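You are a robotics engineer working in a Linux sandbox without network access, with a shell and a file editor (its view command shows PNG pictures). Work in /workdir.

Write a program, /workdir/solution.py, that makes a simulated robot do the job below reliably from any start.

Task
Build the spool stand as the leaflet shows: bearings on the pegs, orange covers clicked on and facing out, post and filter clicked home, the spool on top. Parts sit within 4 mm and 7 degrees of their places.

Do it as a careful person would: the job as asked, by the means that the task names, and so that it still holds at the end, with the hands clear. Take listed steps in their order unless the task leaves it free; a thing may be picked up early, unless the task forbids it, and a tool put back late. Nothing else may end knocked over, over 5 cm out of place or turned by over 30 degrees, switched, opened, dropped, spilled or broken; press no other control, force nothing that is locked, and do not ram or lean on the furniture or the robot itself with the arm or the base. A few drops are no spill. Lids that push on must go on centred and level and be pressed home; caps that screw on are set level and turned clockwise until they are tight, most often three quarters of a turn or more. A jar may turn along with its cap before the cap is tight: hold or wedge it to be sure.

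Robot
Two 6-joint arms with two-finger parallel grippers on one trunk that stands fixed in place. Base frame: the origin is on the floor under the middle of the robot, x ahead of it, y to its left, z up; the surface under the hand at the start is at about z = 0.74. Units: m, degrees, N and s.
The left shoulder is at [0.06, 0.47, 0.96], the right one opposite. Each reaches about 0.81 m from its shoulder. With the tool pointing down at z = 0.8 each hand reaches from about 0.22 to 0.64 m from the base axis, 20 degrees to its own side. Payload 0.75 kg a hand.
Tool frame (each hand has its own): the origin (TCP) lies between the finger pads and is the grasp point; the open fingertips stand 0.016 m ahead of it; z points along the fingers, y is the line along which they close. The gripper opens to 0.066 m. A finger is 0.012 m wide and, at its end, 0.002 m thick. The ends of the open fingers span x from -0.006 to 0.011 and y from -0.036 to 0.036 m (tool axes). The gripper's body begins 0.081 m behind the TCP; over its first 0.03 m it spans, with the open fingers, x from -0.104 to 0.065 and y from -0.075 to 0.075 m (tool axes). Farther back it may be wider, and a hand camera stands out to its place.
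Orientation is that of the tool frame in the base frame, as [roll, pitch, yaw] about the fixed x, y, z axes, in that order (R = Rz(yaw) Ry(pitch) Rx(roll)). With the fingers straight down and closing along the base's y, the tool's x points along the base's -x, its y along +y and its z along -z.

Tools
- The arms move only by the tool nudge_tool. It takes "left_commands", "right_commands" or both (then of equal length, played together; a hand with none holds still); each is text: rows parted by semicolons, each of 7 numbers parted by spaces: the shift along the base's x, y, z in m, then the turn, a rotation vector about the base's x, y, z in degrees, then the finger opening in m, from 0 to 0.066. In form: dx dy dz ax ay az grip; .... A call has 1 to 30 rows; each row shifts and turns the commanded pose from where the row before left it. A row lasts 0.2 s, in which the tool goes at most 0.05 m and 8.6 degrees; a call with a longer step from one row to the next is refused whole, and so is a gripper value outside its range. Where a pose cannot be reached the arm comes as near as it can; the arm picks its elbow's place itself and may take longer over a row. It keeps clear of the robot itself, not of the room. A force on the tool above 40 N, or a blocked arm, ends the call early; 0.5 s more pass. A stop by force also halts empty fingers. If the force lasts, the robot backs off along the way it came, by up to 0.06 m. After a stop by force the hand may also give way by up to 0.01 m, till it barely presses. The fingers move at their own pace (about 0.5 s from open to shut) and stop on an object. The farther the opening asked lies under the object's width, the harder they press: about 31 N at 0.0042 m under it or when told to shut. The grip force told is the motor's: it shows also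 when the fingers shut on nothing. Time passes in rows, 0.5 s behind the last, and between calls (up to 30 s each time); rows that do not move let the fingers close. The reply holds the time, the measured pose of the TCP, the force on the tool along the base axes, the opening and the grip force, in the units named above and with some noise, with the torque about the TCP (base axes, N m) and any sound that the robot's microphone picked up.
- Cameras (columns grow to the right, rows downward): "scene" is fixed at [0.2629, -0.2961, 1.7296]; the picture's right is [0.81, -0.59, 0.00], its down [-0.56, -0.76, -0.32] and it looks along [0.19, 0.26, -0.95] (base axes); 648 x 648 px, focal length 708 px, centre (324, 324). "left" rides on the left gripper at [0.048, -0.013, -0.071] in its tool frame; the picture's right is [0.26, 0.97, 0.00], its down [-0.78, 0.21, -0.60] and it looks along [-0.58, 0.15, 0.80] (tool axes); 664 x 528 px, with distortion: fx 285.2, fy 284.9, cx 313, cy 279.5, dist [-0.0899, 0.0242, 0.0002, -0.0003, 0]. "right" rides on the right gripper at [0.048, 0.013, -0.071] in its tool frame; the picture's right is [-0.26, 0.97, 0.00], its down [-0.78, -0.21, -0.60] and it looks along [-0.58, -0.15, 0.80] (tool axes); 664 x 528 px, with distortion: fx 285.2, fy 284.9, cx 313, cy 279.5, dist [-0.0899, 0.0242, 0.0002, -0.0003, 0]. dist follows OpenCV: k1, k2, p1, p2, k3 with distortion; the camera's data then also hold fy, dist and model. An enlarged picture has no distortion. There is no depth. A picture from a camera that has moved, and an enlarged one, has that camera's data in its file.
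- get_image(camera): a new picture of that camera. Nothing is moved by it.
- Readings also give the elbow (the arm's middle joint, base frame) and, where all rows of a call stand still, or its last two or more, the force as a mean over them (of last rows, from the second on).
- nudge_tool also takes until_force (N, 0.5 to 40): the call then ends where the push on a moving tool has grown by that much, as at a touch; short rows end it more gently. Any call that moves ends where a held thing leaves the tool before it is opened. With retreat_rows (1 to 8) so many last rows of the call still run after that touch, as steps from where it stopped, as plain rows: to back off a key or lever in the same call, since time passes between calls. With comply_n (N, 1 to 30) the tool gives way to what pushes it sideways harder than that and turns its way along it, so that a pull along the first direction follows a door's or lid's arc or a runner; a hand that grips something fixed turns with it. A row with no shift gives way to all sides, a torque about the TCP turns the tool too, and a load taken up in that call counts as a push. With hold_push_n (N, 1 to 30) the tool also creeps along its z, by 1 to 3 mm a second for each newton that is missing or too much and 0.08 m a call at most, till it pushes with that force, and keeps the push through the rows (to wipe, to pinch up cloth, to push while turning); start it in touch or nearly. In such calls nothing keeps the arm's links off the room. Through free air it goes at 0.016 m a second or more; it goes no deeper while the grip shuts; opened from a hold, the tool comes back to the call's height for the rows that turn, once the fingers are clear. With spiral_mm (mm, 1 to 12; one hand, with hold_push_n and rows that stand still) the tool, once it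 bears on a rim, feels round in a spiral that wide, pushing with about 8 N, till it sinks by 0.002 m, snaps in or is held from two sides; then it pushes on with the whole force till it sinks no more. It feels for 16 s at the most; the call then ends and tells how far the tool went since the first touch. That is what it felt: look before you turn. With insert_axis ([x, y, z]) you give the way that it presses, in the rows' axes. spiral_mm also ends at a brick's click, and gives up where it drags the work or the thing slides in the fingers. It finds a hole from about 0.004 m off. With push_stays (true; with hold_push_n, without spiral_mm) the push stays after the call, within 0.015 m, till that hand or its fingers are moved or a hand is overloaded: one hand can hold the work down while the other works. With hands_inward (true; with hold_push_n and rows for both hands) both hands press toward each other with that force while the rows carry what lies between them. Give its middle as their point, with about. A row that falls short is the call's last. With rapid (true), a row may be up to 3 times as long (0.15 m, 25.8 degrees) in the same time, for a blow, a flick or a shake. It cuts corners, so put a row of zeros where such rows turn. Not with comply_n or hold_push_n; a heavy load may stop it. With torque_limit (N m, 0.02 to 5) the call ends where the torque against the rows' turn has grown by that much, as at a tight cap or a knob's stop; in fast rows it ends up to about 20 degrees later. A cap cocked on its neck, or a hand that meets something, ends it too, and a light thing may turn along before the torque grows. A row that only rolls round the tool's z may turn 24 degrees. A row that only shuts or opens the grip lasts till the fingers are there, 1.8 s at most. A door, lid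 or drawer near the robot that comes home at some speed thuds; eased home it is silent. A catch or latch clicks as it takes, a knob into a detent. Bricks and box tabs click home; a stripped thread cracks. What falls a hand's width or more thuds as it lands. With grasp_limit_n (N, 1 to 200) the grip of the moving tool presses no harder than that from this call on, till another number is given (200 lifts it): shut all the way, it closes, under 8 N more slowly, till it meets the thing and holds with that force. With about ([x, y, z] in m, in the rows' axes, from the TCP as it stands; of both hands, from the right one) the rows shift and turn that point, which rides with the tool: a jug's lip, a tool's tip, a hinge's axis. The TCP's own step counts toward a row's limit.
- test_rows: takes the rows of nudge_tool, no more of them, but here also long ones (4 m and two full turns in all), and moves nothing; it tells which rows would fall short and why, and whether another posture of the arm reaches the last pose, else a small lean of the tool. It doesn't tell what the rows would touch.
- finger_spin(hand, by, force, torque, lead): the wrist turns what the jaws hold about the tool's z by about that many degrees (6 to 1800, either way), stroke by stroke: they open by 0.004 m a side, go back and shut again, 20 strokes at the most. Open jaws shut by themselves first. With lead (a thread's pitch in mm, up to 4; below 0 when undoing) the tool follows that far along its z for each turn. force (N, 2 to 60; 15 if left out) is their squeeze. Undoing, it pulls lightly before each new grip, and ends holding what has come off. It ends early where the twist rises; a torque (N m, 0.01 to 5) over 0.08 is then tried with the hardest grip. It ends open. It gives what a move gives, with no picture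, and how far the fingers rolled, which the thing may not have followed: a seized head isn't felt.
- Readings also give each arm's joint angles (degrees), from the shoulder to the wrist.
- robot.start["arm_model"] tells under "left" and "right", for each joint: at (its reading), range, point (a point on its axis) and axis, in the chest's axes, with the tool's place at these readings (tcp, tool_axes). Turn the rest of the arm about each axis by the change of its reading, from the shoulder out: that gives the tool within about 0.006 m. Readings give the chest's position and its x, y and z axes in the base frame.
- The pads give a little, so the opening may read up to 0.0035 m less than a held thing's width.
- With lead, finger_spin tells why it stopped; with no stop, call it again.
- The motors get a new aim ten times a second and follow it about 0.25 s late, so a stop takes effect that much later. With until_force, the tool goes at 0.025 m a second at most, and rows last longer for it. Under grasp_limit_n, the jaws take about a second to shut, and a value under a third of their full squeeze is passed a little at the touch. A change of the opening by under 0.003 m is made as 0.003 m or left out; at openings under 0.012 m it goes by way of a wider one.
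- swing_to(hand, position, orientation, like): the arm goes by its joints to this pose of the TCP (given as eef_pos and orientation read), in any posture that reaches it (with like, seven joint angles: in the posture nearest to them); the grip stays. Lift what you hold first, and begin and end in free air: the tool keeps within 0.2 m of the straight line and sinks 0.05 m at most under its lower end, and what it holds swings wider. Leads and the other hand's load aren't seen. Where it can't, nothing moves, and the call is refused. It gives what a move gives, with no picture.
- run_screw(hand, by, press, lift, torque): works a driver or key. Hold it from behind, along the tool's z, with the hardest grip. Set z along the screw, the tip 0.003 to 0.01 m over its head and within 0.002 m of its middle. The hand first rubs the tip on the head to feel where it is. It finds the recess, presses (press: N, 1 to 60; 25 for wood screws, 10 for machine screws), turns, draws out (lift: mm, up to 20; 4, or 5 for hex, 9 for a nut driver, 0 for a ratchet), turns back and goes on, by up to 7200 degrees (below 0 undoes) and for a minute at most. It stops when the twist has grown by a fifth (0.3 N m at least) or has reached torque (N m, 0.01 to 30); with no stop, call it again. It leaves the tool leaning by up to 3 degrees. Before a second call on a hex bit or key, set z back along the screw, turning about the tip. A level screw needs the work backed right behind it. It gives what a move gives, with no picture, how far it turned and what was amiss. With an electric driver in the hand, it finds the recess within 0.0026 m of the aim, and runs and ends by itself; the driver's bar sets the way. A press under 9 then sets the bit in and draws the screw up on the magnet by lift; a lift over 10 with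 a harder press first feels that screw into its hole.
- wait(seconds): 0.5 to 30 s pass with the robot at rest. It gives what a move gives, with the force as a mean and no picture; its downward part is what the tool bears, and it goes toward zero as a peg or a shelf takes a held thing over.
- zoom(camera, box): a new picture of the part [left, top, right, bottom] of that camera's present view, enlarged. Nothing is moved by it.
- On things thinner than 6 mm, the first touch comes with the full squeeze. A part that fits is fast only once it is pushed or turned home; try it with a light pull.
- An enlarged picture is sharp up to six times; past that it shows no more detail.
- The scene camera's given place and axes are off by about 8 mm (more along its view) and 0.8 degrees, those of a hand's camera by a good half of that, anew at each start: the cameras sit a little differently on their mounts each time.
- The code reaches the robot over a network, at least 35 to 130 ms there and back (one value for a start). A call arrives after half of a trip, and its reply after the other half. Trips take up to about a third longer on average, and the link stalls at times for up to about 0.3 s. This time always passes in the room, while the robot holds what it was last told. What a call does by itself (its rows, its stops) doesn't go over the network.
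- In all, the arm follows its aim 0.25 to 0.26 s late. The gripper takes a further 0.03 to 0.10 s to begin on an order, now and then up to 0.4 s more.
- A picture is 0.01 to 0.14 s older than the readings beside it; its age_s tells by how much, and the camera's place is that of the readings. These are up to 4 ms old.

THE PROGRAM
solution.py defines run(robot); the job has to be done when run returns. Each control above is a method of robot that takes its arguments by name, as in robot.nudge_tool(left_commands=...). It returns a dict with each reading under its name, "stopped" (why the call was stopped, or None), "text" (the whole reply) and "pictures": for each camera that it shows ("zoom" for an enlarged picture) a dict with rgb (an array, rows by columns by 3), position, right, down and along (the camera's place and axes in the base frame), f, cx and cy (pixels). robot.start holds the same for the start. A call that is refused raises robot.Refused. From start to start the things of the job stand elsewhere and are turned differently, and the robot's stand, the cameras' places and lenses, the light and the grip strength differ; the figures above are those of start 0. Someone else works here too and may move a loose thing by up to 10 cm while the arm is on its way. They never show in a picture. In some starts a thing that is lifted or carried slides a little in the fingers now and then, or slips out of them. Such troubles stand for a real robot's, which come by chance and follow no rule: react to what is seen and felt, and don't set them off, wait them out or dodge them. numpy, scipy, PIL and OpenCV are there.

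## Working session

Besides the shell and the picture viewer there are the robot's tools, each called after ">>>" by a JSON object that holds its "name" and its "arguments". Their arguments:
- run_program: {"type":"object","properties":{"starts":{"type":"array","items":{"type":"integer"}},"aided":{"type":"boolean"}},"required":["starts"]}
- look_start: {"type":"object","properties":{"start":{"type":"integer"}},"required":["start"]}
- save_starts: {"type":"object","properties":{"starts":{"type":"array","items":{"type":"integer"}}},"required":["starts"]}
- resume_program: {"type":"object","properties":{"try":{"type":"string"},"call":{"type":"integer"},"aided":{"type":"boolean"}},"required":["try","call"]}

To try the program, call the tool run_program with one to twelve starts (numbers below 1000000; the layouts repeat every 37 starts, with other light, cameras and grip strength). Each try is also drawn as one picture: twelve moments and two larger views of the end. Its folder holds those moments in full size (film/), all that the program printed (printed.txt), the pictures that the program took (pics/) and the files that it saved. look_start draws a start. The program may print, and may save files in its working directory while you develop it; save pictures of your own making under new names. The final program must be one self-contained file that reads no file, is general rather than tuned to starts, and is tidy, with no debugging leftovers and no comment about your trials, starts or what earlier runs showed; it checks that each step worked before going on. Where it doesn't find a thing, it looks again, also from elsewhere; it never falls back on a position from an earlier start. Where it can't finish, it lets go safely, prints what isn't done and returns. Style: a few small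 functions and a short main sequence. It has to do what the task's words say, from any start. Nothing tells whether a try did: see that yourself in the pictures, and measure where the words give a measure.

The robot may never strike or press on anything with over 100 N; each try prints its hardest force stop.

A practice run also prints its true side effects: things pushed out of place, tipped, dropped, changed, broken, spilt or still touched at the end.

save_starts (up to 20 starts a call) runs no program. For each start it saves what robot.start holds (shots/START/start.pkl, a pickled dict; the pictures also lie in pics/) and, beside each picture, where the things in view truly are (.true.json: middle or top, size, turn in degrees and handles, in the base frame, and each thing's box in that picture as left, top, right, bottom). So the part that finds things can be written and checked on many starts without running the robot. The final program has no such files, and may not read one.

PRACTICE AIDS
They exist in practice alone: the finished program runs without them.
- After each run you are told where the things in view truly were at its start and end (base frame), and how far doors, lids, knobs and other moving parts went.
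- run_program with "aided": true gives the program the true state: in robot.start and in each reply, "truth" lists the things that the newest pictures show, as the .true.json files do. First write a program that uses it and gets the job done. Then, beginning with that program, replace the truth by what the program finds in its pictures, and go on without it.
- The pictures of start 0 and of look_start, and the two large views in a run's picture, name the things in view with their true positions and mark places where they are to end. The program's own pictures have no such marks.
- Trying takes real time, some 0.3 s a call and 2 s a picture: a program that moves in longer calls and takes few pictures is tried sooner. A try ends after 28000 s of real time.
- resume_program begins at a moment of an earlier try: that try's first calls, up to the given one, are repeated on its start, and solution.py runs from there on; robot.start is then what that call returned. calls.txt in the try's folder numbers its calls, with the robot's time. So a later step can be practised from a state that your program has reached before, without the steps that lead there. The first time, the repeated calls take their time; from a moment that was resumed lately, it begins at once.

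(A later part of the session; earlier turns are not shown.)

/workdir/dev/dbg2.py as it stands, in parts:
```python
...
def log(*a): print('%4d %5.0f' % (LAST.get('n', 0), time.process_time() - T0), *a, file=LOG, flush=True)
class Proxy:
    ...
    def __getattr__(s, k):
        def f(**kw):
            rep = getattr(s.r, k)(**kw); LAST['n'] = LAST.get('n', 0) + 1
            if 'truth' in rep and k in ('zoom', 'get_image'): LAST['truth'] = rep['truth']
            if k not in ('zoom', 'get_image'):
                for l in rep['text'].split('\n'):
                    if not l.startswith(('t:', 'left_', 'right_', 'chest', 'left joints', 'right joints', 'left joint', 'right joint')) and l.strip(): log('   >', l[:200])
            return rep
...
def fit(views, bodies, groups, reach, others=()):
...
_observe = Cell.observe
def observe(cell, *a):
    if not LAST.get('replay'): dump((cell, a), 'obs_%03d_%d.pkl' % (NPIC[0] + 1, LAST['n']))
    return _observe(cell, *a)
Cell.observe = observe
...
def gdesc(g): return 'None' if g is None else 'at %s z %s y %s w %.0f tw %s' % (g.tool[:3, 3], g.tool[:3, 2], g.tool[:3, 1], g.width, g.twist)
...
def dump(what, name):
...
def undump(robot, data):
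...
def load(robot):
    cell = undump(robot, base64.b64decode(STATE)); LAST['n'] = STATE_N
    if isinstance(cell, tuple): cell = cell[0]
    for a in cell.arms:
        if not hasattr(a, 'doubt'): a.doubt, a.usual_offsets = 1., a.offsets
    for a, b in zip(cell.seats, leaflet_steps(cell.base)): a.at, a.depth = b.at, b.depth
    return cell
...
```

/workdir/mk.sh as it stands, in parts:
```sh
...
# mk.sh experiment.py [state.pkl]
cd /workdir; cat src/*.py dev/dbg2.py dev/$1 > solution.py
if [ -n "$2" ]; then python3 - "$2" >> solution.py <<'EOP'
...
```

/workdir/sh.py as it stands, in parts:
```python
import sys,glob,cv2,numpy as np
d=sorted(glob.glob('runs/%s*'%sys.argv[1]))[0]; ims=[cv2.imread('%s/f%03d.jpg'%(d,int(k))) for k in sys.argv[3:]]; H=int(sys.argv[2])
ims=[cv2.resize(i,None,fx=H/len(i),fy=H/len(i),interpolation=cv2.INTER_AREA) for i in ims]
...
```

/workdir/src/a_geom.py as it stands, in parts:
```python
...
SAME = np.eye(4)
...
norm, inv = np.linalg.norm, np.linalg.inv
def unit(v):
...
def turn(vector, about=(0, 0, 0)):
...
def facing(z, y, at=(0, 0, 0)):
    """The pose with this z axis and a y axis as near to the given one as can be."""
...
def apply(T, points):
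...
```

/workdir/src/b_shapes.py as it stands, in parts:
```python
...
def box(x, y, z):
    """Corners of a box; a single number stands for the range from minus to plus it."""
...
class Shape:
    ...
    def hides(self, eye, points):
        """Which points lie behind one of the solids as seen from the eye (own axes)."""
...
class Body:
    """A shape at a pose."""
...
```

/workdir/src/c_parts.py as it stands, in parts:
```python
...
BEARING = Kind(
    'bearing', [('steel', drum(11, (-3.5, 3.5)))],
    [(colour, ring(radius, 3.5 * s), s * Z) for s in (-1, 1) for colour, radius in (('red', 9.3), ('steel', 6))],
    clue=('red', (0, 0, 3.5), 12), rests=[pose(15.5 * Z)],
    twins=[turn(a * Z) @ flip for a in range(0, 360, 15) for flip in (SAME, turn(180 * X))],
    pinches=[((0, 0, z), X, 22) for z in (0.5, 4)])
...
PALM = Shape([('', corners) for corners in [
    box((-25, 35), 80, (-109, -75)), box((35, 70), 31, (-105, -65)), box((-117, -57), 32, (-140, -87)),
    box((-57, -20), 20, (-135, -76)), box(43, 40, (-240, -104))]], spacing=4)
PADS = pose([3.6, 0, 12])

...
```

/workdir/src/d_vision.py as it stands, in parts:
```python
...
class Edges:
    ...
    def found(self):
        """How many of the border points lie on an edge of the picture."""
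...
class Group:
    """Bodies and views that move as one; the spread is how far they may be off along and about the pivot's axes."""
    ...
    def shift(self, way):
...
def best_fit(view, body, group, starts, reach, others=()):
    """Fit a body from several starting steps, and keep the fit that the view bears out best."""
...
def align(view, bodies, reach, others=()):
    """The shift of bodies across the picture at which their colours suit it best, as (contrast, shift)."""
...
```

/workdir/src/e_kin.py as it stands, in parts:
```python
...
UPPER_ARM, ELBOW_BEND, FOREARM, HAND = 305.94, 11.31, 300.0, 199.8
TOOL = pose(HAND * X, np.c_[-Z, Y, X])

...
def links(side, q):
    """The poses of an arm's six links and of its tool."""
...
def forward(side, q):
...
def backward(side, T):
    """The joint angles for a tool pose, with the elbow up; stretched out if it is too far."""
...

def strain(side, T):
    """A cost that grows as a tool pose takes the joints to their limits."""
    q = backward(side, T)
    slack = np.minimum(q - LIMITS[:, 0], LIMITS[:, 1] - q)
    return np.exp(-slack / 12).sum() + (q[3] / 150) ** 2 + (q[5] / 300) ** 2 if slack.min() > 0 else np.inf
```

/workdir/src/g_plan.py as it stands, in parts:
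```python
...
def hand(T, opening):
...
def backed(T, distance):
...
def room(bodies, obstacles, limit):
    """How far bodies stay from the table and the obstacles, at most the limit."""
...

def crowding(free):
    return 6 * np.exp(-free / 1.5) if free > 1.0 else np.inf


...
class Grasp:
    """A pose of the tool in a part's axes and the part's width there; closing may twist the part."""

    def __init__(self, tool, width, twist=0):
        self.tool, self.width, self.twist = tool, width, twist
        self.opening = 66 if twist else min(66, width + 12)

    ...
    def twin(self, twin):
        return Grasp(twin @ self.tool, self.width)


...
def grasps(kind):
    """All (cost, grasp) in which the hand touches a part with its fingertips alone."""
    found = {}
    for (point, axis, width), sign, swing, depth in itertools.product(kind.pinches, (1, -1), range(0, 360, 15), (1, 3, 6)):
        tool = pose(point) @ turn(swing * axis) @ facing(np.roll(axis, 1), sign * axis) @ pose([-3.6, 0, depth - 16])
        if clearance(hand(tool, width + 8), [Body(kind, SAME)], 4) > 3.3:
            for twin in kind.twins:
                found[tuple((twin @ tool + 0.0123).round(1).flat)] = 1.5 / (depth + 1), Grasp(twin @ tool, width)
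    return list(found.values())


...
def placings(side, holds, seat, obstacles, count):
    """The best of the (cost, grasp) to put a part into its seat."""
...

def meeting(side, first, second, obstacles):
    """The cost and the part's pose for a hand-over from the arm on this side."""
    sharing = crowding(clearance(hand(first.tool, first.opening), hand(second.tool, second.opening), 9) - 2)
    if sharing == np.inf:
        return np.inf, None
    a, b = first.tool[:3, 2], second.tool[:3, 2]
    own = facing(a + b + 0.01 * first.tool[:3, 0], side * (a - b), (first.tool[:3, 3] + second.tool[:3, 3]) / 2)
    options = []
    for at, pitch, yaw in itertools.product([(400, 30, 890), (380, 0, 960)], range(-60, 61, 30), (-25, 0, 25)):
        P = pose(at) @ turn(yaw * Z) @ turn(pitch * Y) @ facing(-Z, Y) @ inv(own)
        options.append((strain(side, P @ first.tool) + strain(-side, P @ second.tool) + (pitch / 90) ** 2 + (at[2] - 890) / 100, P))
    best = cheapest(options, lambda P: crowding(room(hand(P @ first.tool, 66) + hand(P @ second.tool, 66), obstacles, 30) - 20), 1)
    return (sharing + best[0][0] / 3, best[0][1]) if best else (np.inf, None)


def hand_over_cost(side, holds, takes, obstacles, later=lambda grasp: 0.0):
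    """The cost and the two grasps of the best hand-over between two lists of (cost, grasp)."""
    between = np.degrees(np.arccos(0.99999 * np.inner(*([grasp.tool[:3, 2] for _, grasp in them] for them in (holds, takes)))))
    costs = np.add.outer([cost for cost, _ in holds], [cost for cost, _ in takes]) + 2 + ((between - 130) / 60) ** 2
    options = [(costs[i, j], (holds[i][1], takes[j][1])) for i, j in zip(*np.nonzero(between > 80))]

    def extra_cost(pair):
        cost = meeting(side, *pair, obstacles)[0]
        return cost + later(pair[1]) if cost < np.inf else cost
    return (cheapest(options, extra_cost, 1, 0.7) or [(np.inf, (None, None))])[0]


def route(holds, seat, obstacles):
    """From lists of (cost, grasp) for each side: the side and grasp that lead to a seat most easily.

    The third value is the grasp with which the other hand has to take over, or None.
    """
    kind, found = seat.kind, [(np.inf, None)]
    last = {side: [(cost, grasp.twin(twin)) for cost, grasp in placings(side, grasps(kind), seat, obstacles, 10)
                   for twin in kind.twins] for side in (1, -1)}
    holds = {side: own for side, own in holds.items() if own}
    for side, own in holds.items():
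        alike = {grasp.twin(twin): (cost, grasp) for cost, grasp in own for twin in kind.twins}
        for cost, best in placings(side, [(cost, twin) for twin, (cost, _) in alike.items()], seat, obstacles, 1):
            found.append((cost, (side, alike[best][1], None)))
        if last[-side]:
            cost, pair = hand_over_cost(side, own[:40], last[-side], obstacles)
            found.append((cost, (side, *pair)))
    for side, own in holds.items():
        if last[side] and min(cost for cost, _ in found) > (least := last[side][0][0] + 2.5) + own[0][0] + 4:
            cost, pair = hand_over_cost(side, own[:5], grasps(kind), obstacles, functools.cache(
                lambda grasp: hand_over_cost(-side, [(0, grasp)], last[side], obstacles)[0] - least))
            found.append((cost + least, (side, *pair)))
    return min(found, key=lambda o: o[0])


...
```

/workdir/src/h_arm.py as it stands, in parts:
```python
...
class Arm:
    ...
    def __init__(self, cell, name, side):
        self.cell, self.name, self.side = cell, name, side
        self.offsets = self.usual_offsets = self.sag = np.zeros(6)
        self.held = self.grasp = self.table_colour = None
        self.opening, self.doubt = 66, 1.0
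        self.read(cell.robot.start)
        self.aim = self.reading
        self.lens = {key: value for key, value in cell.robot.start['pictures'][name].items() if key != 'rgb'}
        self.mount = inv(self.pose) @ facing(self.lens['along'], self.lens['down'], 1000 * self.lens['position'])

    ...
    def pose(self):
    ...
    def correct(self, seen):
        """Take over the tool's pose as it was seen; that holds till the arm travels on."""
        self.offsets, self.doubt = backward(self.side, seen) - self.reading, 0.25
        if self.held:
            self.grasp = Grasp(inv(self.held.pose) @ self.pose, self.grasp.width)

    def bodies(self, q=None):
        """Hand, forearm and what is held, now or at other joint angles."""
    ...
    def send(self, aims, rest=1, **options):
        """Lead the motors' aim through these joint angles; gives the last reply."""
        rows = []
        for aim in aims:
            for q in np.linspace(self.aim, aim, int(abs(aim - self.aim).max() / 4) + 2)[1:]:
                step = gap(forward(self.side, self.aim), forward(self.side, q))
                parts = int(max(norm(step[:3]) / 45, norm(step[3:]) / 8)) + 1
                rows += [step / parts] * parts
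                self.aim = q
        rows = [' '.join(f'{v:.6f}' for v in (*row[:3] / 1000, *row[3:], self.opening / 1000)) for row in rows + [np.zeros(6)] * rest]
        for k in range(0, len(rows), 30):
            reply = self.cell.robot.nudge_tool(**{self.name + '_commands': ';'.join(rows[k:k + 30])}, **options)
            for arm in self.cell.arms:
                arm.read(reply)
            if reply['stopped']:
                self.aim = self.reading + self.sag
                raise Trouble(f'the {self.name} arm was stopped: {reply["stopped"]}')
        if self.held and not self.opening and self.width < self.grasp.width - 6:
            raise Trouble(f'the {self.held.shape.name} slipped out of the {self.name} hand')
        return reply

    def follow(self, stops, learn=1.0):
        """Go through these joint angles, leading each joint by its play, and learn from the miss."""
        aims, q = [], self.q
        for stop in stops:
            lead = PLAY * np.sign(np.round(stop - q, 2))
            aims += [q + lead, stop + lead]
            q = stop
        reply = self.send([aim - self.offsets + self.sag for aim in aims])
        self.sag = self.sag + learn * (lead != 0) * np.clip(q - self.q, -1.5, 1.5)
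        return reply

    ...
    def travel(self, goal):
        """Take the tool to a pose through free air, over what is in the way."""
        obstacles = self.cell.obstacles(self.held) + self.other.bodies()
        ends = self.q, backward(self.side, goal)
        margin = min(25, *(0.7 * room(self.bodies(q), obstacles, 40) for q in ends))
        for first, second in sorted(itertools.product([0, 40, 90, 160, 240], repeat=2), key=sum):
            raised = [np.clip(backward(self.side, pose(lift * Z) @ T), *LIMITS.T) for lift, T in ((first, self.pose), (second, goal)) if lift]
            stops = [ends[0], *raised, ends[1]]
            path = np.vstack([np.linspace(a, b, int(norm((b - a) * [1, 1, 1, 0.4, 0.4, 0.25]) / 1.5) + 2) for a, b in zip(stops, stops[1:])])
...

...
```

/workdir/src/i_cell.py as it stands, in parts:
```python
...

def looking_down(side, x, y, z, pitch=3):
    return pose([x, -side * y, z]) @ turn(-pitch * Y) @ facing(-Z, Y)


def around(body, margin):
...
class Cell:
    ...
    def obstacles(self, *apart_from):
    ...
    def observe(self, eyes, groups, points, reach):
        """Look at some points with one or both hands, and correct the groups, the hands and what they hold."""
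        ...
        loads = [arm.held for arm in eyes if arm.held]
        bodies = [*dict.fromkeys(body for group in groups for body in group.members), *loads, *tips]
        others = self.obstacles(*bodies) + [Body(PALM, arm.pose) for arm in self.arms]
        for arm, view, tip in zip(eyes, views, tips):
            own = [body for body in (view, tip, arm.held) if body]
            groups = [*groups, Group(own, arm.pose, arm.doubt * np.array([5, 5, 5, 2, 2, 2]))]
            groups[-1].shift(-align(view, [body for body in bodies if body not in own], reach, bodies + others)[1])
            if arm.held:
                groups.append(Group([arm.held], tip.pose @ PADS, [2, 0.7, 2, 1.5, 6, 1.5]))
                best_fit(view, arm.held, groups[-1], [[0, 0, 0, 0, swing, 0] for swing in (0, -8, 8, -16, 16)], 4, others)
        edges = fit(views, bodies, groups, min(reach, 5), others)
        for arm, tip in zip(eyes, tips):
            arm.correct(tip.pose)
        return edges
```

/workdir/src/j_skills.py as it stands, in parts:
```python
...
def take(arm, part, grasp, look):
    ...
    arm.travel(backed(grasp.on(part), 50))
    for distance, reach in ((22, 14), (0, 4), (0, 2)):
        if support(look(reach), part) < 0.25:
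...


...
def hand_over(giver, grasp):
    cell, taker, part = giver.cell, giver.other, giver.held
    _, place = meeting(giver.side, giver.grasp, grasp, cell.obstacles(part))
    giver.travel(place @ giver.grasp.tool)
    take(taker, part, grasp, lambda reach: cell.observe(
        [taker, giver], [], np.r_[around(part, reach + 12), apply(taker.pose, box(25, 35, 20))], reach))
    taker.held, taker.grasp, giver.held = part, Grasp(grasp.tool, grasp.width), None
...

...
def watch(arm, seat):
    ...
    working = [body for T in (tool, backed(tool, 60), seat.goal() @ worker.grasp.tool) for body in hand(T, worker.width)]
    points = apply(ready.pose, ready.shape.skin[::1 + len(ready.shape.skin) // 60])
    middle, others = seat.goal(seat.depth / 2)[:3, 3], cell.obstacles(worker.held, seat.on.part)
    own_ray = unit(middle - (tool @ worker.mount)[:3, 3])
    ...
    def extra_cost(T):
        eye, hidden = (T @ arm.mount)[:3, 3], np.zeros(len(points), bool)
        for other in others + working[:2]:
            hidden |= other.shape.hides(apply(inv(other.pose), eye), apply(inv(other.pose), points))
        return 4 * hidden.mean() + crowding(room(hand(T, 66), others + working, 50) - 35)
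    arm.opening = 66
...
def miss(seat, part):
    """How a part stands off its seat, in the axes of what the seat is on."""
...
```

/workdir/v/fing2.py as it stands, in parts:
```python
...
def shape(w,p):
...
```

```bash
cd /workdir; grep -v "joints allow" runs/016_start11/log.txt | grep -v "T frame cover\|T ball bearing .4[89]\|T roller frame .3.. -13\|rack\|slide\|settle.*True" | cut -c1-200
```

```text
 165    13 route bearing 6.7 -1 at [ 0.   0.9 14.6] z [ 0.   0.3 -1. ] y [-1.  0.  0.] w 22 tw 0 => at [ 13.6   0.  -11.4] z [-1.  -0.   0.3] y [-0.  1. -0.] w 22 tw 0
 166    13  travel right [ 290. -400. 1040.] miss [ 3.2 -0.9 10.7  0.6 -0.8  0.4] q [ 17. -24. 116.  -1.  85.  17.]
 168    13  travel left [488.5  75.5 819.6] miss [-2.8  3.4 -4.7 -0.   1.2 -0.4] q [43. 45. 68. -1. 52.  7.]
 169    13   fit f001  bea 0.86 bea[-1.2 1.2 0. -0. -0.  0.8] L[-1.1 -0.1 0.6 0.  0.4 0.1]
 173    13  settle left False miss [ 1.1 -0.4 -0.8 -0.3 -0.   0.1] F [ 7.7 -7.9 -1.5]
 174    14   fit f002  bea 0.88 bea[-0. -0.2 0.  0.  0. -1.4]
 177    14   fit f003  bea 0.85
 178    14  grip left 0 20.8 F [-3.4  3.2  0.6]
 181    14   fit f004  bea 0.92
 181    14   hold left at [-0.   1.1 15.1] z [ 0.   0.3 -1. ] y [-1. -0. -0.] w 22 tw 0
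 181    22 route bearing 5.9 -1 at [-0.   1.1 15.1] z [ 0.   0.3 -1. ] y [-1. -0. -0.] w 22 tw 0 => at [ 13.1   3.5 -11.4] z [-0.9 -0.2  0.3] y [-0.3  1.  -0. ] w 22 tw 0
 182    22  travel left [404.4  44.1 890.7] miss [ 0.9 -0.1  4.2  0.  -0.  -0.2] q [33. 38. 86. 70. 63. -0.]
 183    23  travel right [410.5 -24.9 918.7] miss [ -9.8   1.3 -16.2  -4.    1.6   0.4] q [ 36.  38.  80.  65.  63. 126.]
 185    23   fit f005  bea 0.82 fin 0.33 fin 0.67 R[ 1. -1. -5.2 -1.1 -0.6 -2.2] L[ 0.2 5.3 -0.1 -1.3 2.1 -1.4] bea[-0. -0. -0.3 0.2 -0.8 -0.1]
 191    24   fit f006  bea 0.88 fin 0.31 fin 0.35
 197    24   fit f007  bea 0.83 fin 0.37 fin 0.44 R[-0.3 0.1 1.1 -0.1 -0.2 -0.2] L[-0.1 -1.1 0.1 -0.1 0.2 -0.1]
 199    24  grip right 0 20.4 F [3.2 3.2 0.4]
 200    24  grip left 34 33.7 F [12.5 -8.  -4.9]
 202    25  travel left [ 290.  400. 1040.] miss [ 0.2  1.3 10.4 -0.5 -1.1 -0.3] q [ 17. -25. 117.  -1.  85.  17.]
 203    25   fit f008  bea 0.72 bea[ 0.1 -0.8 -2.7 0.8 -1.7 -2.6]
 203    25   hold right at [ 10.4   3.2 -11.2] z [-0.9 -0.2  0.3] y [-0.3  1.  -0. ] w 22 tw 0
 203    34 route bearing 5.1 1 at [ 10.4   3.2 -11.2] z [-0.9 -0.2  0.3] y [-0.3  1.  -0. ] w 22 tw 0 => None
 205    34  travel right [407.6 -60.8 844.5] miss [-6.6  0.3 -5.2  1.2  4.8  1.6] q [ 52.  61.  33.  -6. 103. -37.]
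 206    35   fit f009  bas 0.73 fra 0.92 fra 0.74 bea 0.72 bas[-1.1 -0.2 0.  0.  0. -0.3] bea[-0.5 -0.1 -0.2 0.2 -4.6 -0.6]
 208    35  travel left [324.1 225.3 961.1] miss [-7.2 -3.5 -6.   1.7  3.4 -0.9] q [ 21.  16. 155. 135.  89.   8.]
 210    36   fit f010  bas 0.56 fra 0.70 fra 0.59 fra[-0.2 -0.  0.2 1.5 0.3 0.2] L[-0.9 -4.2 -0.3 -0.1 -0. -0.6]
 212    37   fit f011  bas 0.73 fra 0.84 fra 0.66 bea 0.42 fin 0.90 bea[-0.1 -0.1 -0.1 0.3 -0.9 -0.7]
 212    37 MISS [ 8.9 -0.3 22.3 -3.2  1.9  2.3] tilt 89 92
 217    37  settle right False miss [ 0.6  0.2  0.7  1.1  0.7 -0.2] F [3.8 6.4 1.7]
 219    38   fit f012  bas 0.70 fra 0.85 fra 0.65 bea 0.43 fin 0.82 fra[-0.1 -0.2 -0.7 -1.2 -0. -0.1] bea[ 2.6 0.4 -4.4 0.2 4.2 -0. ]
 219    38 MISS [-0.4  5.3 14.7  4.4 -0.1  1.1] tilt 96 91
 219    38    T stand base [ 383. -115.  756.] 89.0 0 [0.74, 0.773]
 219    38    T roller frame [ 361. -134.  779.] -1.0 90 [0.755, 0.803]
 219    38    T roller frame [361. -95. 779.] 179.0 90 [0.755, 0.803]
 219    38    T ball bearing [401. -79. 798.] 158.0 84 [0.784, 0.812]
 231    38  settle right False miss [-1.5 -0.9 -3.5 -4.2  2.5 -0.8] F [ -8.9 -13.5   0.4]
 233    39   fit f013  bas 0.59 fra 0.83 fra 0.64 bea 0.52 fin 0.93 fra[ 0.2 0. -0.9 -2. -0.2 -0. ] bea[ 0.1 -0.1 -1.2 -0. -3.7 -0.1]
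 233    39 MISS [ 1.4 -4.  12.9  2.6 -0.6  2.2] tilt 92 89
 233    39    T stand base [ 383. -115.  756.] 89.0 0 [0.74, 0.773]
 233    39    T roller frame [ 361. -134.  779.] -1.0 90 [0.755, 0.803]
 233    39    T roller frame [361. -95. 779.] 179.0 87 [0.755, 0.804]
 233    39    T ball bearing [399. -83. 790.] 156.0 84 [0.776, 0.803]
 236    40   fit f014  bas 0.74 fra 0.83 fra 0.63 bea 0.71 fin 0.86 bas[-2.7 0. -0. -0.  0. -0.7] fra[ 0.8 0.6 -0.7 -1.9 -0.1 -1.8] bea[ 2.8 0.7 -3.4 0.4 1.7 0.4]
 236    40 MISS [ 5.1 -3.4 11.9  4.   1.5  1.9] tilt 91 87
 236    40    T stand base [ 382. -119.  756.] 88.0 0 [0.74, 0.773]
 236    40    T roller frame [ 359. -138.  779.] -2.0 90 [0.755, 0.803]
 236    40    T roller frame [360. -99. 780.] 178.0 86 [0.754, 0.807]
 236    40    T ball bearing [395. -88. 789.] 165.0 86 [0.775, 0.803]
 239    42   fit f015  bas 0.75 fra 0.81 fra 0.61 bea 0.76 fin 0.86 bas[-3. -0.7 -0. -0.  0. -1.1] fra[ 0.2 0.3 0.1 -0.8 -0.1 -0.7] bea[ 0.9 -0.  0.3 -0.1 5.1 0.2] L[ 1.  0.1 -0.4 0. -0.1 0.2]
 239    42 MISS [ 9.5 -4.2 11.2  6.1  2.2  1.7] tilt 93 86
 239    42    T stand base [ 382. -123.  756.] 87.0 0 [0.74, 0.773]
 239    42    T roller frame [ 359. -141.  779.] -3.0 90 [0.755, 0.803]
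 239    42    T roller frame [ 360. -103.  781.] 177.0 86 [0.754, 0.808]
 239    42    T ball bearing [391. -92. 789.] 170.0 87 [0.775, 0.803]
 242    43   fit f016  bas 0.55 fra 0.57 fra 0.56 bea 0.88 fin 0.87 bas[-1.4 -1.9 0.  0. -0. -2.3] fra[-1.6 -0.4 1.9 0.9 2.  1.7] R[ 2. -1.  4.  0.4 0.4 0.2] L[ 1.7 -0.3 -2.9 0.1 -0.2 0.1]
 242    43 MISS [12.9 -5.4 -0.4  0.3  1.4 -1.2] tilt 88 87
 242    43    T stand base [ 384. -129.  756.] 84.0 0 [0.74, 0.773]
 242    43    T roller frame [ 360. -147.  779.] -6.0 90 [0.755, 0.803]
 242    43    T roller frame [ 364. -108.  779.] 174.0 87 [0.755, 0.804]
 242    43    T ball bearing [ 390. -101.  788.] -177.0 92 [0.774, 0.802]
 245    44   fit f017  bas 0.54 fra 0.56 fra 0.72 bea 0.87 fin 0.68 fra[-1.7 1.6 -0.2 1.1 0.1 4.2]
 245    44 MISS [12.2 -3.6 -0.1 -0.3  1.  -3.3] tilt 88 88
 245    44    T stand base [ 385. -129.  756.] 84.0 0 [0.74, 0.773]
 245    44    T roller frame [ 360. -147.  779.] -6.0 90 [0.755, 0.803]
 245    44    T roller frame [ 365. -108.  781.] 174.0 88 [0.753, 0.81]
 245    44    T ball bearing [ 392. -101.  790.] -177.0 91 [0.776, 0.803]
 247    44  grip right 28 28.2 F [-1.9 -0.9 -1.4]
 249    44    T stand base [ 385. -130.  756.] 84.0 0 [0.74, 0.773]
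 249    44    T roller frame [ 361. -147.  779.] -6.0 90 [0.755, 0.803]
 249    44    T roller frame [ 365. -107.  779.] 174.0 93 [0.754, 0.803]
 249    44    T ball bearing [385. -87. 758.] 82.0 0 [0.755, 0.762]
 249    52 route bearing 5.0 -1 at [-2.5  2.5 10.5] z [ 0. -0. -1.] y [-0.7 -0.7  0. ] w 22 tw 0 => at [  8.2   8.2 -10.8] z [-0.7 -0.7  0.3] y [-0.7  0.7 -0. ] w 22 tw 0
 250    52  travel right [ 290. -400. 1040.] miss [ 0.8 -2.5  7.5  0.2 -1.6 -0.1] q [ 17. -25. 117.  -1.  84.  17.]
 252    53  travel left [501.4 223.6 818.2] miss [ -6.9   8.7 -22.4   1.3   3.   -0.4] q [29. 42. 77.  0. 64.  2.]
 253    53   fit f018  bea 0.90 bea[-1.8 0.9 -0. -0. -0.1 -0.1] L[-1.4 -0. -0.2 0.2 0.8 -0. ]
 257    53   fit f019  bea 0.89
 260    53   fit f020  bea 0.85 bea[ 0.7 0. -0.1 -0. -0.  1.3]
 263    53  grip left 0 20.7 F [ 0.6  0.2 -0.8]
 266    53   fit f021  bea 0.94
 266    53   hold left at [-2.4  2.5 11. ] z [-0.  0. -1.] y [-0.7 -0.7  0. ] w 22 tw 0
 266    59 route bearing 4.6 -1 at [-2.4  2.5 11. ] z [-0.  0. -1.] y [-0.7 -0.7  0. ] w 22 tw 0 => at [  5.8  10.1 -10.8] z [-0.5 -0.8  0.3] y [-0.9  0.5 -0. ] w 22 tw 0
 267    59  travel left [401.7  41.9 892.4] miss [-1.9 -1.6 -0.9  0.2  0.2 -0.1] q [ 39.  29.  99.  73.  40. -31.]
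 268    60  travel right [396.1 -23.2 916.9] miss [-10.5  -3.4 -17.7  -3.6   1.4  -0.6] q [42. 27. 97. 65. 38. 86.]
 270    60   fit f022  bea 0.70 fin 0.33 fin 0.28 R[-5.4 -2.5 -5.8 -0.2 0.7 -2.5] L[-1.4 5.2 -6.4 1.5 1.9 -0.9] bea[-0.5 0.2 0.9 0.4 0.6 0. ]
 276    61   fit f023  bea 0.80 fin 0.55 fin 0.48 R[ 1.9 -0.7 1.1 0.3 0.3 1.1] L[-0.7 -0.4 2.1 -0.1 -1.  0.5] bea[ 0.7 -0.3 -1.5 0.4 -0.9 0. ]
 280    61  settle right False miss [-0.4 -1.2 -0.2  0.6  0.5  0.4] F [-3.5 -2.3 -1.1]
 282    61   fit f024  bea 0.73 fin 0.27 fin 0.31
 285    61  settle right False miss [ 0.8 -0.5 -0.3  1.6 -0.2 -0.4] F [ 0.3  0.7 -1.9]
 286    61  grip right 0 22.2 F [-3.2 -2.3 -0.6]
 287    61    > heard: thud
 287    61  grip left 34 27.7 F [ 7.1 -7.1 -3.8]
 288    62 Traceback (most recent call last):
  File "solution.py", line 1238, in run
    try: experiment(robot)
         ~~~~~~~~~~^^^^^^^
  File "solution.py", line 1248, in experiment
    arm = next((a for a in cell.arms if a.held), None) or fetch(cell, seat); part = arm.held; save(cell, 'held%d' % i)
                                                          ~~~~~^^^^^^^^^^^^
  File "solution.py", line 1083, in fetch
    hand_over(arm, then)
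    ~~~~~~~~~^^^^^^^^^^^
  File "solution.py", line 1068, in hand_over
    cell.park(giver)
    ~~~~~~~~~^^^^^^^
  File "solution.py", line 962, in park
    arm.travel(looking_down(arm.side, 290, 400, 1040))
    ~~~~~~~~~~^^^^^^^^^^^^^^^^^^^^^^^^^^^^^^^^^^^^^^^^
  File "solution.py", line 1203, in g
    r = f(*a, **k)
  File "solution.py", line 901, in travel
    raise Trouble(f'the {self.name} arm has no free way')
<run_path>.Trouble: the left arm has no free way
```

```bash
cd /workdir; python3 sh.py 016 420 5 7 8 11 12 22 24
```

```text
(no output)
```

View /workdir/v/a.png

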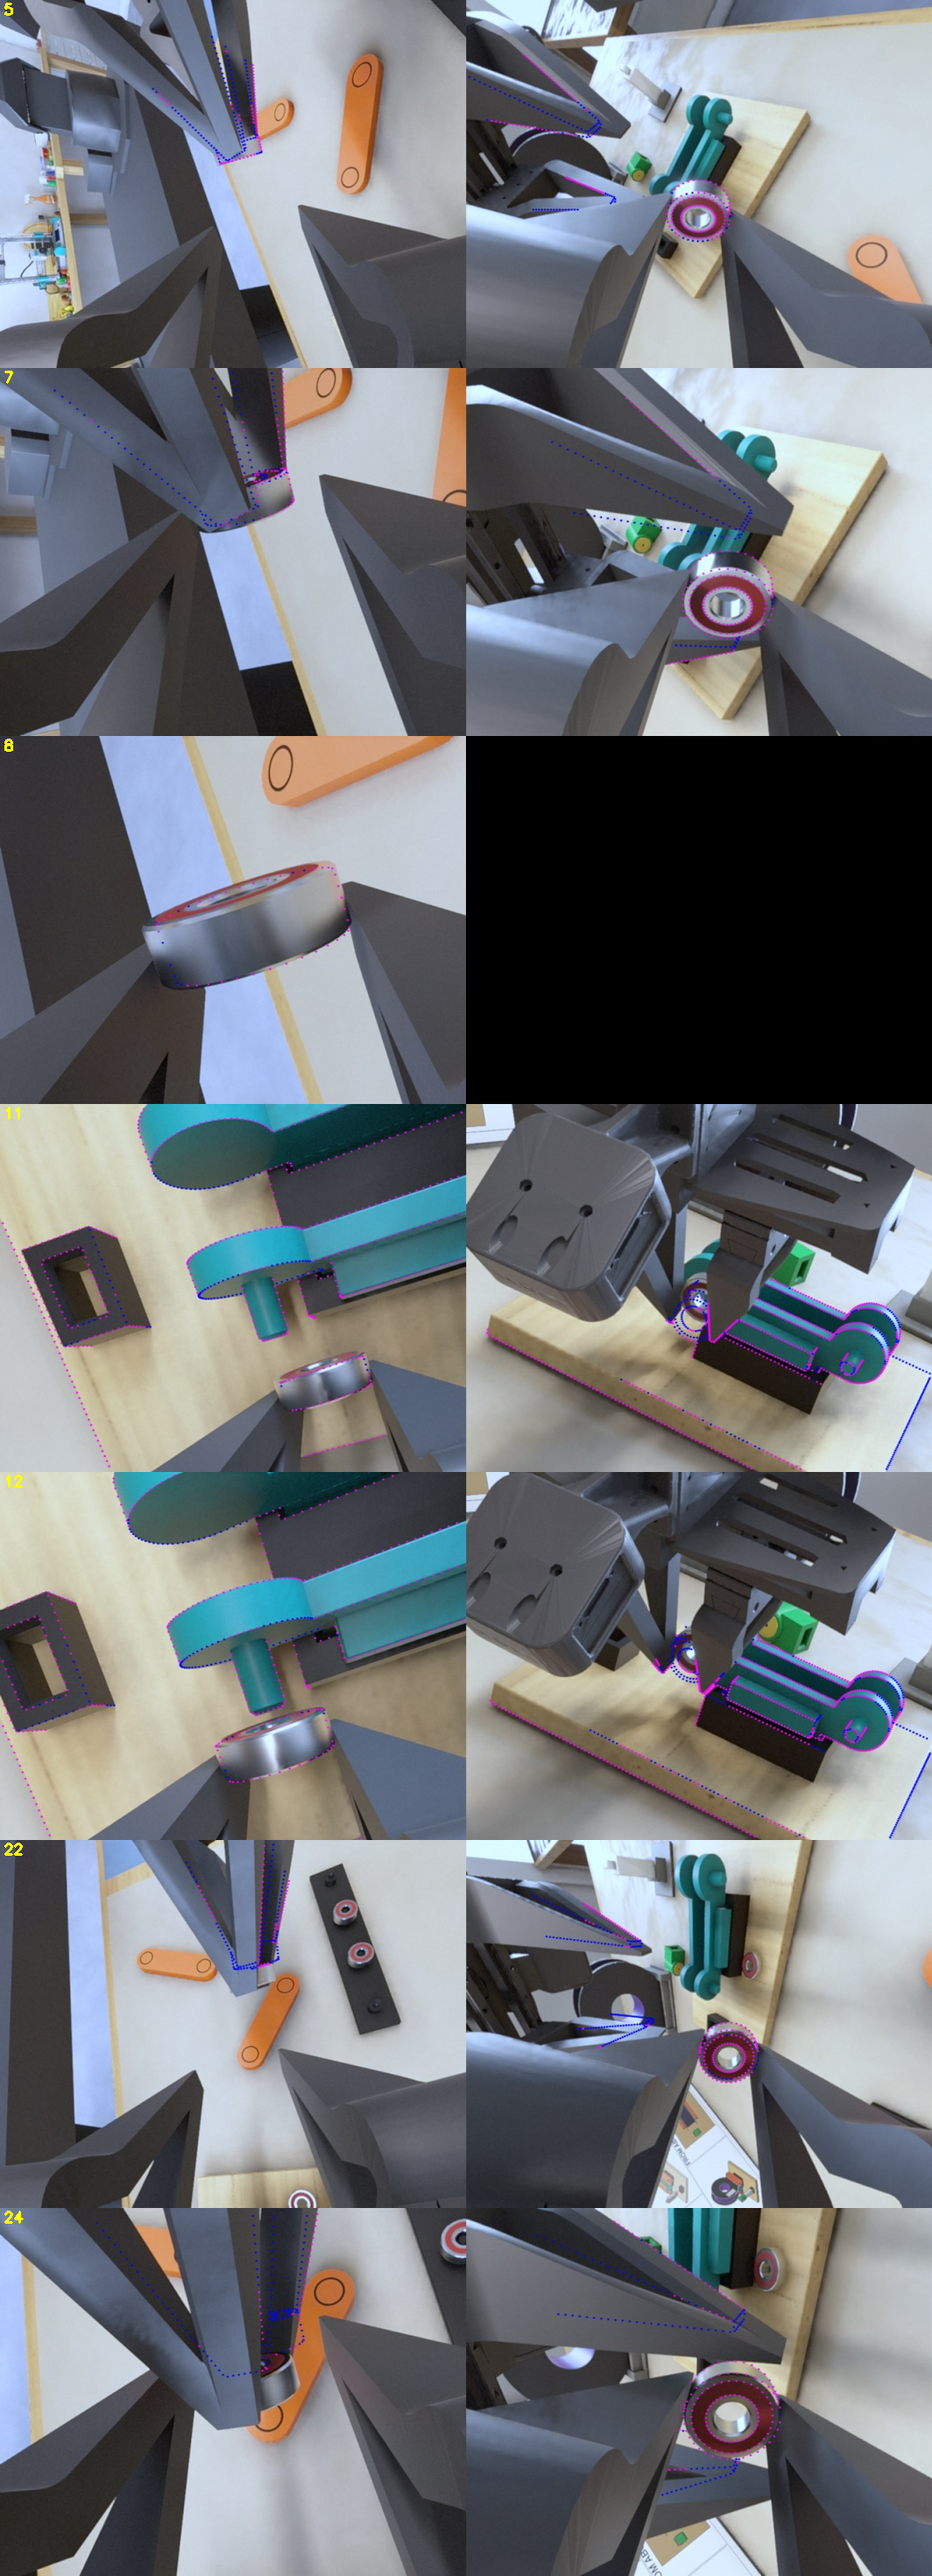

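```bash
cd /workdir; cat > v/sag.py <<'E'
exec(open('/workdir/v/h.py').read())
import sys
D=np.vstack([np.loadtxt(f) for a in sys.argv[1:] for f in glob.glob(f'/workdir/runs/{a}*/moves.txt')])
side,heavy,before,aim,read=D[:,0],D[:,1],D[:,2:8],D[:,8:14],D[:,14:20]
def levers(s,q):
    L=links(s,q); ax=[s*L[0][:3,2],L[1][:3,1],L[2][:3,1],s*L[3][:3,0],L[4][:3,1],s*L[5][:3,0]]
    pts=[L[2][:3,3],L[4][:3,3],L[6][:3,3],apply(L[6],[100,0,0])]
    return np.array([[np.cross(p-L[j][:3,3],-Z)@ax[j]/100 for p in pts] for j in range(6)])
F=np.array([levers(s,q) for s,q in zip(side,read)])
for s in (-1,1):
  for j,cols in ((0,[]),(1,[0,1,2]),(2,[1,2]),(3,[2,3]),(4,[2,3]),(5,[3])):
    m=(abs(read-before)[:,j]>.6)&(side==s)&(heavy==0)
    A=np.c_[F[m,j][:,cols],np.sign(read-before)[m,j],np.ones(m.sum())]; y=(read-aim)[m,j]
    w=np.ones(len(y))
    for _ in range(8):
        c=np.linalg.lstsq(A*w[:,None],y*w,rcond=None)[0]; r=y-A@c; w=1/np.sqrt(1+(r/.25)**2)
    print(s,j+1,m.sum(),c,'sd %.2f -> med %.2f p90 %.2f'%(y.std(),np.median(abs(r)),np.percentile(abs(r),90)))
E
python3 v/sag.py 016; grep -n "def \|print" v/cal8.py | head -20; sed -n 1,40p v/cal7.py | cut -c1-200
```

```text
-1 1 9 [-0.11 -0.27] sd 1.21 -> med 0.19 p90 1.14
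-1 2 15 [-0.32  0.74 -0.03 -1.03 -2.71] sd 1.31 -> med 0.11 p90 0.41
-1 3 14 [-0.17  0.45 -0.62  0.17] sd 0.88 -> med 0.13 p90 0.77
-1 4 11 [-0.2   0.41 -0.17  0.74] sd 0.43 -> med 0.15 p90 0.28
-1 5 16 [ 0.81 -1.76 -0.08 -2.19] sd 0.68 -> med 0.10 p90 0.72
-1 6 15 [-0.86 -0.13 -0.61] sd 1.32 -> med 0.27 p90 2.52
1 1 14 [ 0.22 -0.1 ] sd 0.46 -> med 0.13 p90 0.87
1 2 16 [-1.68  2.13 -0.02 -0.73 -6.41] sd 0.96 -> med 0.05 p90 0.15
1 3 24 [-3.6  -0.11 -0.09  9.97] sd 0.85 -> med 0.26 p90 1.16
1 4 20 [-1.91  2.99 -0.04 -0.73] sd 2.03 -> med 0.16 p90 0.62
1 5 24 [-0.26 -0.89  0.09 -0.27] sd 0.69 -> med 0.17 p90 0.74
1 6 20 [ 4.4  -0.09 -0.59] sd 1.86 -> med 0.38 p90 3.83
5:def f(a):
9:    def un(x):
14:    def res(x):
26:for r in R: print(r[0].round(1))
27:print(np.mean([r[0] for r in R],0)); print(np.array([r[1] for r in R]).round(1)); print(np.mean([r[2] for r in R],0))
from cal5 import *
import multiprocessing as mp
DATA=pickle.load(open('v/cal4.pkl','rb'))
def f(kw):
    out=[];DV=[]
    for s,V,S in DATA:
        dq,dv,C,B,T0,sd,o=solve(V,S,**kw); T=things(s); P=[];Q=[]
        for (k,_),b in zip(T0,B):
            m=apply(b,k.middle); P.append(m[:2]); Q.append(min([1e3*np.array(t['centre']) for t in T if NAMES.get(t['name']) is k],key=lambda c:norm(c-m))[:2])
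        P=np.array(P)@[1,1j];Q=np.array(Q)@[1,1j]; a=((Q-Q.mean())*(P-P.mean()).conj()).sum()/(abs(P-P.mean())**2).sum()
        out.append([abs(P-Q).mean(),(abs(a)-1)*1e3,np.angle(a,deg=True),abs((P-P.mean())*a-(Q-Q.mean())).mean()]); DV.append(dv)
    out=np.array(out); return kw,np.sqrt((out**2).mean(0)),out[:,1].round(0),np.sqrt((np.vstack(DV)**2).mean(0))
with mp.Pool(2) as p:
    for r in p.map(f,[dict(px=.3),dict(px=.1),dict(px=.1,sv=(.4,.4,.4,.1,.1,.1)),dict(px=.05,sv=(.5,.5,.5,.2,.2,.2))]): print(*r)
```

```bash
cd /workdir; cat > v/sag.py <<'E'
exec(open('/workdir/v/h.py').read())
import sys
R=[np.loadtxt(f,ndmin=2) for a in sys.argv[1:] for f in glob.glob(f'/workdir/runs/{a}*/moves.txt')]
def levers(s,q):
    L=links(s,q); ax=[s*L[0][:3,2],L[1][:3,1],L[2][:3,1],s*L[3][:3,0],L[4][:3,1],s*L[5][:3,0]]
    pts=[L[2][:3,3],L[4][:3,3],L[6][:3,3],apply(L[6],[100,0,0])]
    return np.array([[np.cross(p-L[j][:3,3],-Z)@ax[j]/100 for p in pts] for j in range(6)])
S=[]
for D in R:
  for s in (-1,1):
    d=D[(D[:,0]==s)&(D[:,1]==0)&(abs(D[:,14:20]-D[:,2:8]).max(1)>1)]
    S.append((s,d[:,2:8],[forward(s,a) for a in d[:,8:14]],d[:,14:20],np.array([levers(s,q) for q in d[:,14:20]])))
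def res(x,show=False):
    m=np.r_[x[0],x[1],1,x[2]]; k=np.r_[0,x[3:8]]; play=x[8:14]; out=[]
    for i,(s,before,aims,read,F) in enumerate(S):
        o=x[14+6*i:20+6*i]
        cmd=np.array([backward(s,pose(o[:3])@A@turn(o[3:])) for A in aims])
        r=read-cmd-(F@m)*k+play*np.sign(read-before); ok=abs(read-before)>.6
        out.append(np.where(ok,r,np.nan))
    out=np.vstack(out)
    if show: print('med',np.nanmedian(abs(out),0),'p90',np.nanpercentile(abs(out),90,axis=0))
    return np.r_[np.nan_to_num(out).ravel(),x[14:]*.01]
x=least_squares(res,np.r_[1,1,0,np.full(5,.1),np.zeros(6+6*len(S))],loss='soft_l1',f_scale=.2).x
print('m',x[:3],'k',x[3:8],'play',x[8:14]); print(x[14:].reshape(-1,6)); res(x,True)
E
python3 v/sag.py 016
```

```text
m [ 2.08 -0.41 -0.04] k [0.17 0.2  0.21 0.03 0.02] play [0.12 0.89 0.41 0.19 0.16 0.03]
[[ 0.43  0.95  7.1   0.59 -0.8  -0.23]
 [ 0.8  -0.48  9.43 -0.99 -0.67 -0.04]]
med [0.11 0.12 0.21 0.17 0.14 0.18] p90 [0.83 0.31 0.75 0.29 0.5  0.49]
```

```bash
cd /workdir; df -h . | tail -1; du -sh runs/016_start11; python3 - <<'E'
def sub(p,*pairs):
    s=open(p).read()
    for a,b in pairs:
        assert a in s,(p,a); s=s.replace(a,b)
    open(p,'w').write(s)
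sub('src/e_kin.py',('''def strain(''','''def sag(side, q):
    """How far the arm's weight pulls each joint from its aim."""
    heights = np.array([[link[2, 3] for link in links(side, q + step)] for step in np.eye(7, 6)]) @ WEIGHTS
    return GIVE * (heights[6] - heights[:6])


def strain('''),("TOOL = pose(","WEIGHTS, GIVE = np.array([0, 0, 2.08, 0, -0.41, 0, 1]) / 1.745, np.array([0, 0.17, 0.2, 0.21, 0.03, 0])\nTOOL = pose("))
sub('src/h_arm.py',("self.usual_offsets = self.sag =","self.usual_offsets ="),("self.aim = self.reading\n","self.aim = self.reading - sag(side, self.q)\n"),
("self.aim = self.reading + self.sag","self.aim = self.reading - sag(self.side, self.q)"),
("aim - self.offsets + self.sag for","aim - self.offsets - sag(self.side, aim) for"),
("self.sag = self.sag + learn * (lead != 0) * np.clip(q - self.q, -1.5, 1.5)","self.aim = self.aim + learn * (lead != 0) * np.clip(self.q - q, -3, 3)"),
("margin = min(25, *(0.7 * room(self.bodies(q), obstacles, 40) for q in ends))","margin = min(25, *(free - 0.3 * abs(free) - 1 for q in ends for free in [room(self.bodies(q), obstacles, 40)]))"),
("Grasp(inv(self.held.pose) @ self.pose, self.grasp.width)","self.grasp.slipped(inv(self.held.pose) @ self.pose)"))
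sub('src/g_plan.py',('''    def __init__(self, tool, width, twist=0):
        self.tool, self.width, self.twist = tool, width, twist
''','''    def __init__(self, tool, width, twist=0, plain=None):
        self.tool, self.width, self.twist, self.plain = tool, width, twist, tool if plain is None else plain
'''),('''        return Grasp(twin @ self.tool, self.width)
''','''        return Grasp(twin @ self.tool, self.width, 0, twin @ self.plain)

    def slipped(self, tool):
        return Grasp(tool, self.width, 0, self.plain)

    def squared(self):
        """The nearest tool pose at which both pads lie flat on the part."""
        pads, axis = self.tool @ PADS, self.plain[:3, 1]
        z, at = pads[:3, 2], pads[:3, 3]
        return facing(z - axis * (z @ axis), axis, at - axis * ((at - self.plain[:3, 3]) @ axis)) @ inv(PADS)
'''),('''            for twin in kind.twins:
                found[tuple((twin @ tool + 0.0123).round(1).flat)] = 1.5 / (depth + 1), Grasp(twin @ tool, width)''','''            edge_on = kind is BEARING and max(0, 3 - 6 * abs(unit(apply(tool, EYE))[2]))
            for twin in kind.twins:
                found[tuple((twin @ tool + 0.0123).round(1).flat)] = 1.5 / (depth + 1) + edge_on, Grasp(twin @ tool, width)'''),
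('''def crowding(''','''def hidden(part, eye, others):
    """The share of a part that other bodies hide from an eye."""
    points = apply(part.pose, part.shape.skin[::1 + len(part.shape.skin) // 60])
    return np.any([other.shape.hides(apply(inv(other.pose), eye), apply(inv(other.pose), points)) for other in others], 0).mean()


def crowding('''),
('''def meeting(side, first, second, obstacles):''','''def meeting(kind, side, first, second, obstacles):'''),
('''        return np.inf, None
    a, b =''','''        return np.inf, None
    sharing += 4 * hidden(Body(kind, SAME), apply(backed(second.tool, 25), EYE), hand(first.tool, first.width))
    a, b ='''),
("def hand_over_cost(side,","def hand_over_cost(kind, side,"),("meeting(side, *pair","meeting(kind, side, *pair"),("hand_over_cost(side, own","hand_over_cost(kind, side, own"),("hand_over_cost(-side,","hand_over_cost(kind, -side,"),
('''    last = {side: [(cost, grasp.twin(twin)) for cost, grasp in placings(side, grasps(kind), seat, obstacles, 10)
                   for twin in kind.twins] for side in (1, -1)}
''',''),
('''            found.append((cost, (side, alike[best][1], None)))
        if last''','''            found.append((cost, (side, alike[best][1], None)))
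    if min(cost for cost, _ in found) < 5:
        return min(found, key=lambda o: o[0])
    last = {side: [(cost, grasp.twin(twin)) for cost, grasp in placings(side, grasps(kind), seat, obstacles, 10)
                   for twin in kind.twins] for side in (1, -1)}
    for side, own in holds.items():
        if last'''))
sub('src/c_parts.py',("PADS = pose([3.6, 0, 12])","PADS, EYE = pose([3.6, 0, 12]), np.array([48, 0, -71])"))
sub('src/i_cell.py',('''        bodies = [*dict.fromkeys(body for group in groups for body in group.members), *loads, *tips]
        others = self.obstacles(*bodies) + [Body(PALM, arm.pose) for arm in self.arms]
''','''        bodies = [*dict.fromkeys(body for group in groups for body in group.members), *loads]
        others = self.obstacles(*bodies) + tips + [Body(PALM, arm.pose) for arm in self.arms]
'''),('''            own = [body for body in (view, tip, arm.held) if body]
            groups = [*groups, Group(own, arm.pose, arm.doubt * np.array([5, 5, 5, 2, 2, 2]))]
            groups[-1].shift(-align(view, [body for body in bodies if body not in own], reach, bodies + others)[1])
            if arm.held:
                groups.append(Group([arm.held], tip.pose @ PADS, [2, 0.7, 2, 1.5, 6, 1.5]))
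                best_fit(view, arm.held, groups[-1], [[0, 0, 0, 0, swing, 0] for swing in (0, -8, 8, -16, 16)], 4, others)
        edges = fit(views, bodies, groups, min(reach, 5), others)
''','''            if arm.held:
                arm.held.pose = arm.pose @ inv(arm.grasp.squared())
                groups = [*groups, Group([arm.held], arm.pose @ PADS, [2, 0.3, 2, 0.7, 6, 0.7])]
                best_fit(view, arm.held, groups[-1], SLIPS, 4, others)
        for arm, view, tip in zip(eyes, views, tips):
            own = [body for body in (view, tip, arm.held) if body]
            groups = [*groups, Group(own, arm.pose, arm.doubt * np.array([5, 5, 5, 2, 2, 2]))]
            groups[-1].shift(-align(view, [body for body in bodies if body not in own], reach, bodies + others)[1])
        edges = fit(views, bodies + tips * (reach < 5), groups, min(reach, 5), others)
'''),("def looking_down(","SLIPS = [[0, 0, shift, 0, swing, 0] for shift, swing in [(0, 0), (0, -8), (0, 8), (0, -16), (0, 16), (-4, 0), (4, 0)]]\n\n\ndef looking_down("))
sub('src/j_skills.py',("meeting(giver.side","meeting(part.shape, giver.side"),
('''    points = apply(ready.pose, ready.shape.skin[::1 + len(ready.shape.skin) // 60])
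''',''),('''        eye, hidden = (T @ arm.mount)[:3, 3], np.zeros(len(points), bool)
        for other in others + working[:2]:
            hidden |= other.shape.hides(apply(inv(other.pose), eye), apply(inv(other.pose), points))
        return 4 * hidden.mean() +''','''        return 8 * hidden(ready, (T @ arm.mount)[:3, 3], others + working[:2]) +'''),
("((22, 14), (0, 4), (0, 2))","((22, 18), (0, 5), (0, 2))"),
("np.r_[around(part, reach + 12), apply(taker.pose, box(25, 35, 20))]","around(part, reach + 15)"))
sub('dev/dbg2.py',("            if 'truth' in rep and","            if k == 'zoom': LAST['zoom'] = LAST.get('zoom', 0) + 1\n            if 'truth' in rep and"),
("'obs_%03d_%d.pkl' % (NPIC[0] + 1, LAST['n']))\n    return _observe(cell, *a)","'obs_%03d_%d_%d.pkl' % (NPIC[0] + 1, LAST.get('zoom', 0), LAST['n']))\n    r = _observe(cell, *a)\n    if 'truth' in LAST: pickle.dump((LAST['truth'], [(e.side, e.reading, e.offsets, e.usual_offsets) for e in a[0]], cell.base.part.pose), open('true_%03d.pkl' % NPIC[0], 'wb'))\n    return r"),
("        if not hasattr(a, 'doubt'): a.doubt, a.usual_offsets = 1., a.offsets\n","        if not hasattr(a, 'doubt'): a.doubt, a.usual_offsets, a.aim = 1., a.offsets, a.aim - a.sag - sag(a.side, a.q)\n"))
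E
cat > v/replay.py <<'E'
import sys,os,glob,json
os.chdir('/workdir/v'); d=sorted(glob.glob('/workdir/runs/%s*'%sys.argv[1]))[0]
for f in sorted(glob.glob('/workdir/src/*.py'))+['/workdir/dev/dbg2.py']: exec(open(f).read())
LOG=sys.stdout; LAST['replay']=1
class Fake:
    def __init__(s,k): s.k=k; s.files=sorted(glob.glob(d+'/pics/*_zoom.json'),key=lambda f:int(os.path.basename(f).split('_')[0]))
    def zoom(s,**kw):
        f=s.files[s.k]; s.k+=1; p=json.load(open(f)); p['rgb']=cv2.imread(f[:-4]+'png')[...,::-1]; return {'pictures':{'zoom':p}}
def state(n):
    f=glob.glob(d+'/obs_%03d_*'%n)[0]; NPIC[0]=n-1
    return undump(Fake(int(os.path.basename(f).split('_')[2])),open(f,'rb').read())
if __name__=='__main__':
  for n in map(int,sys.argv[2:]):
    cell,a=state(n); cell.observe(*a)
    for arm in cell.arms:
        if arm.held:
            log('hold',gdesc(arm.grasp)); seat=next(s for s in cell.seats if not s.part); log('MISS',miss(seat,arm.held))
E
sed -i "s#^d=sorted(glob.glob('runs/%s\*'%sys.argv\[1\]))\[0\];#d='v' if sys.argv[1]=='v' else sorted(glob.glob('runs/%s*'%sys.argv[1]))[0];#" sh.py
./mk.sh e2.py runs/013_start11/state_done1_165.pkl
```

```text
/dev/vda        252G  2.2G   79G   3% /
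22M	runs/016_start11
```

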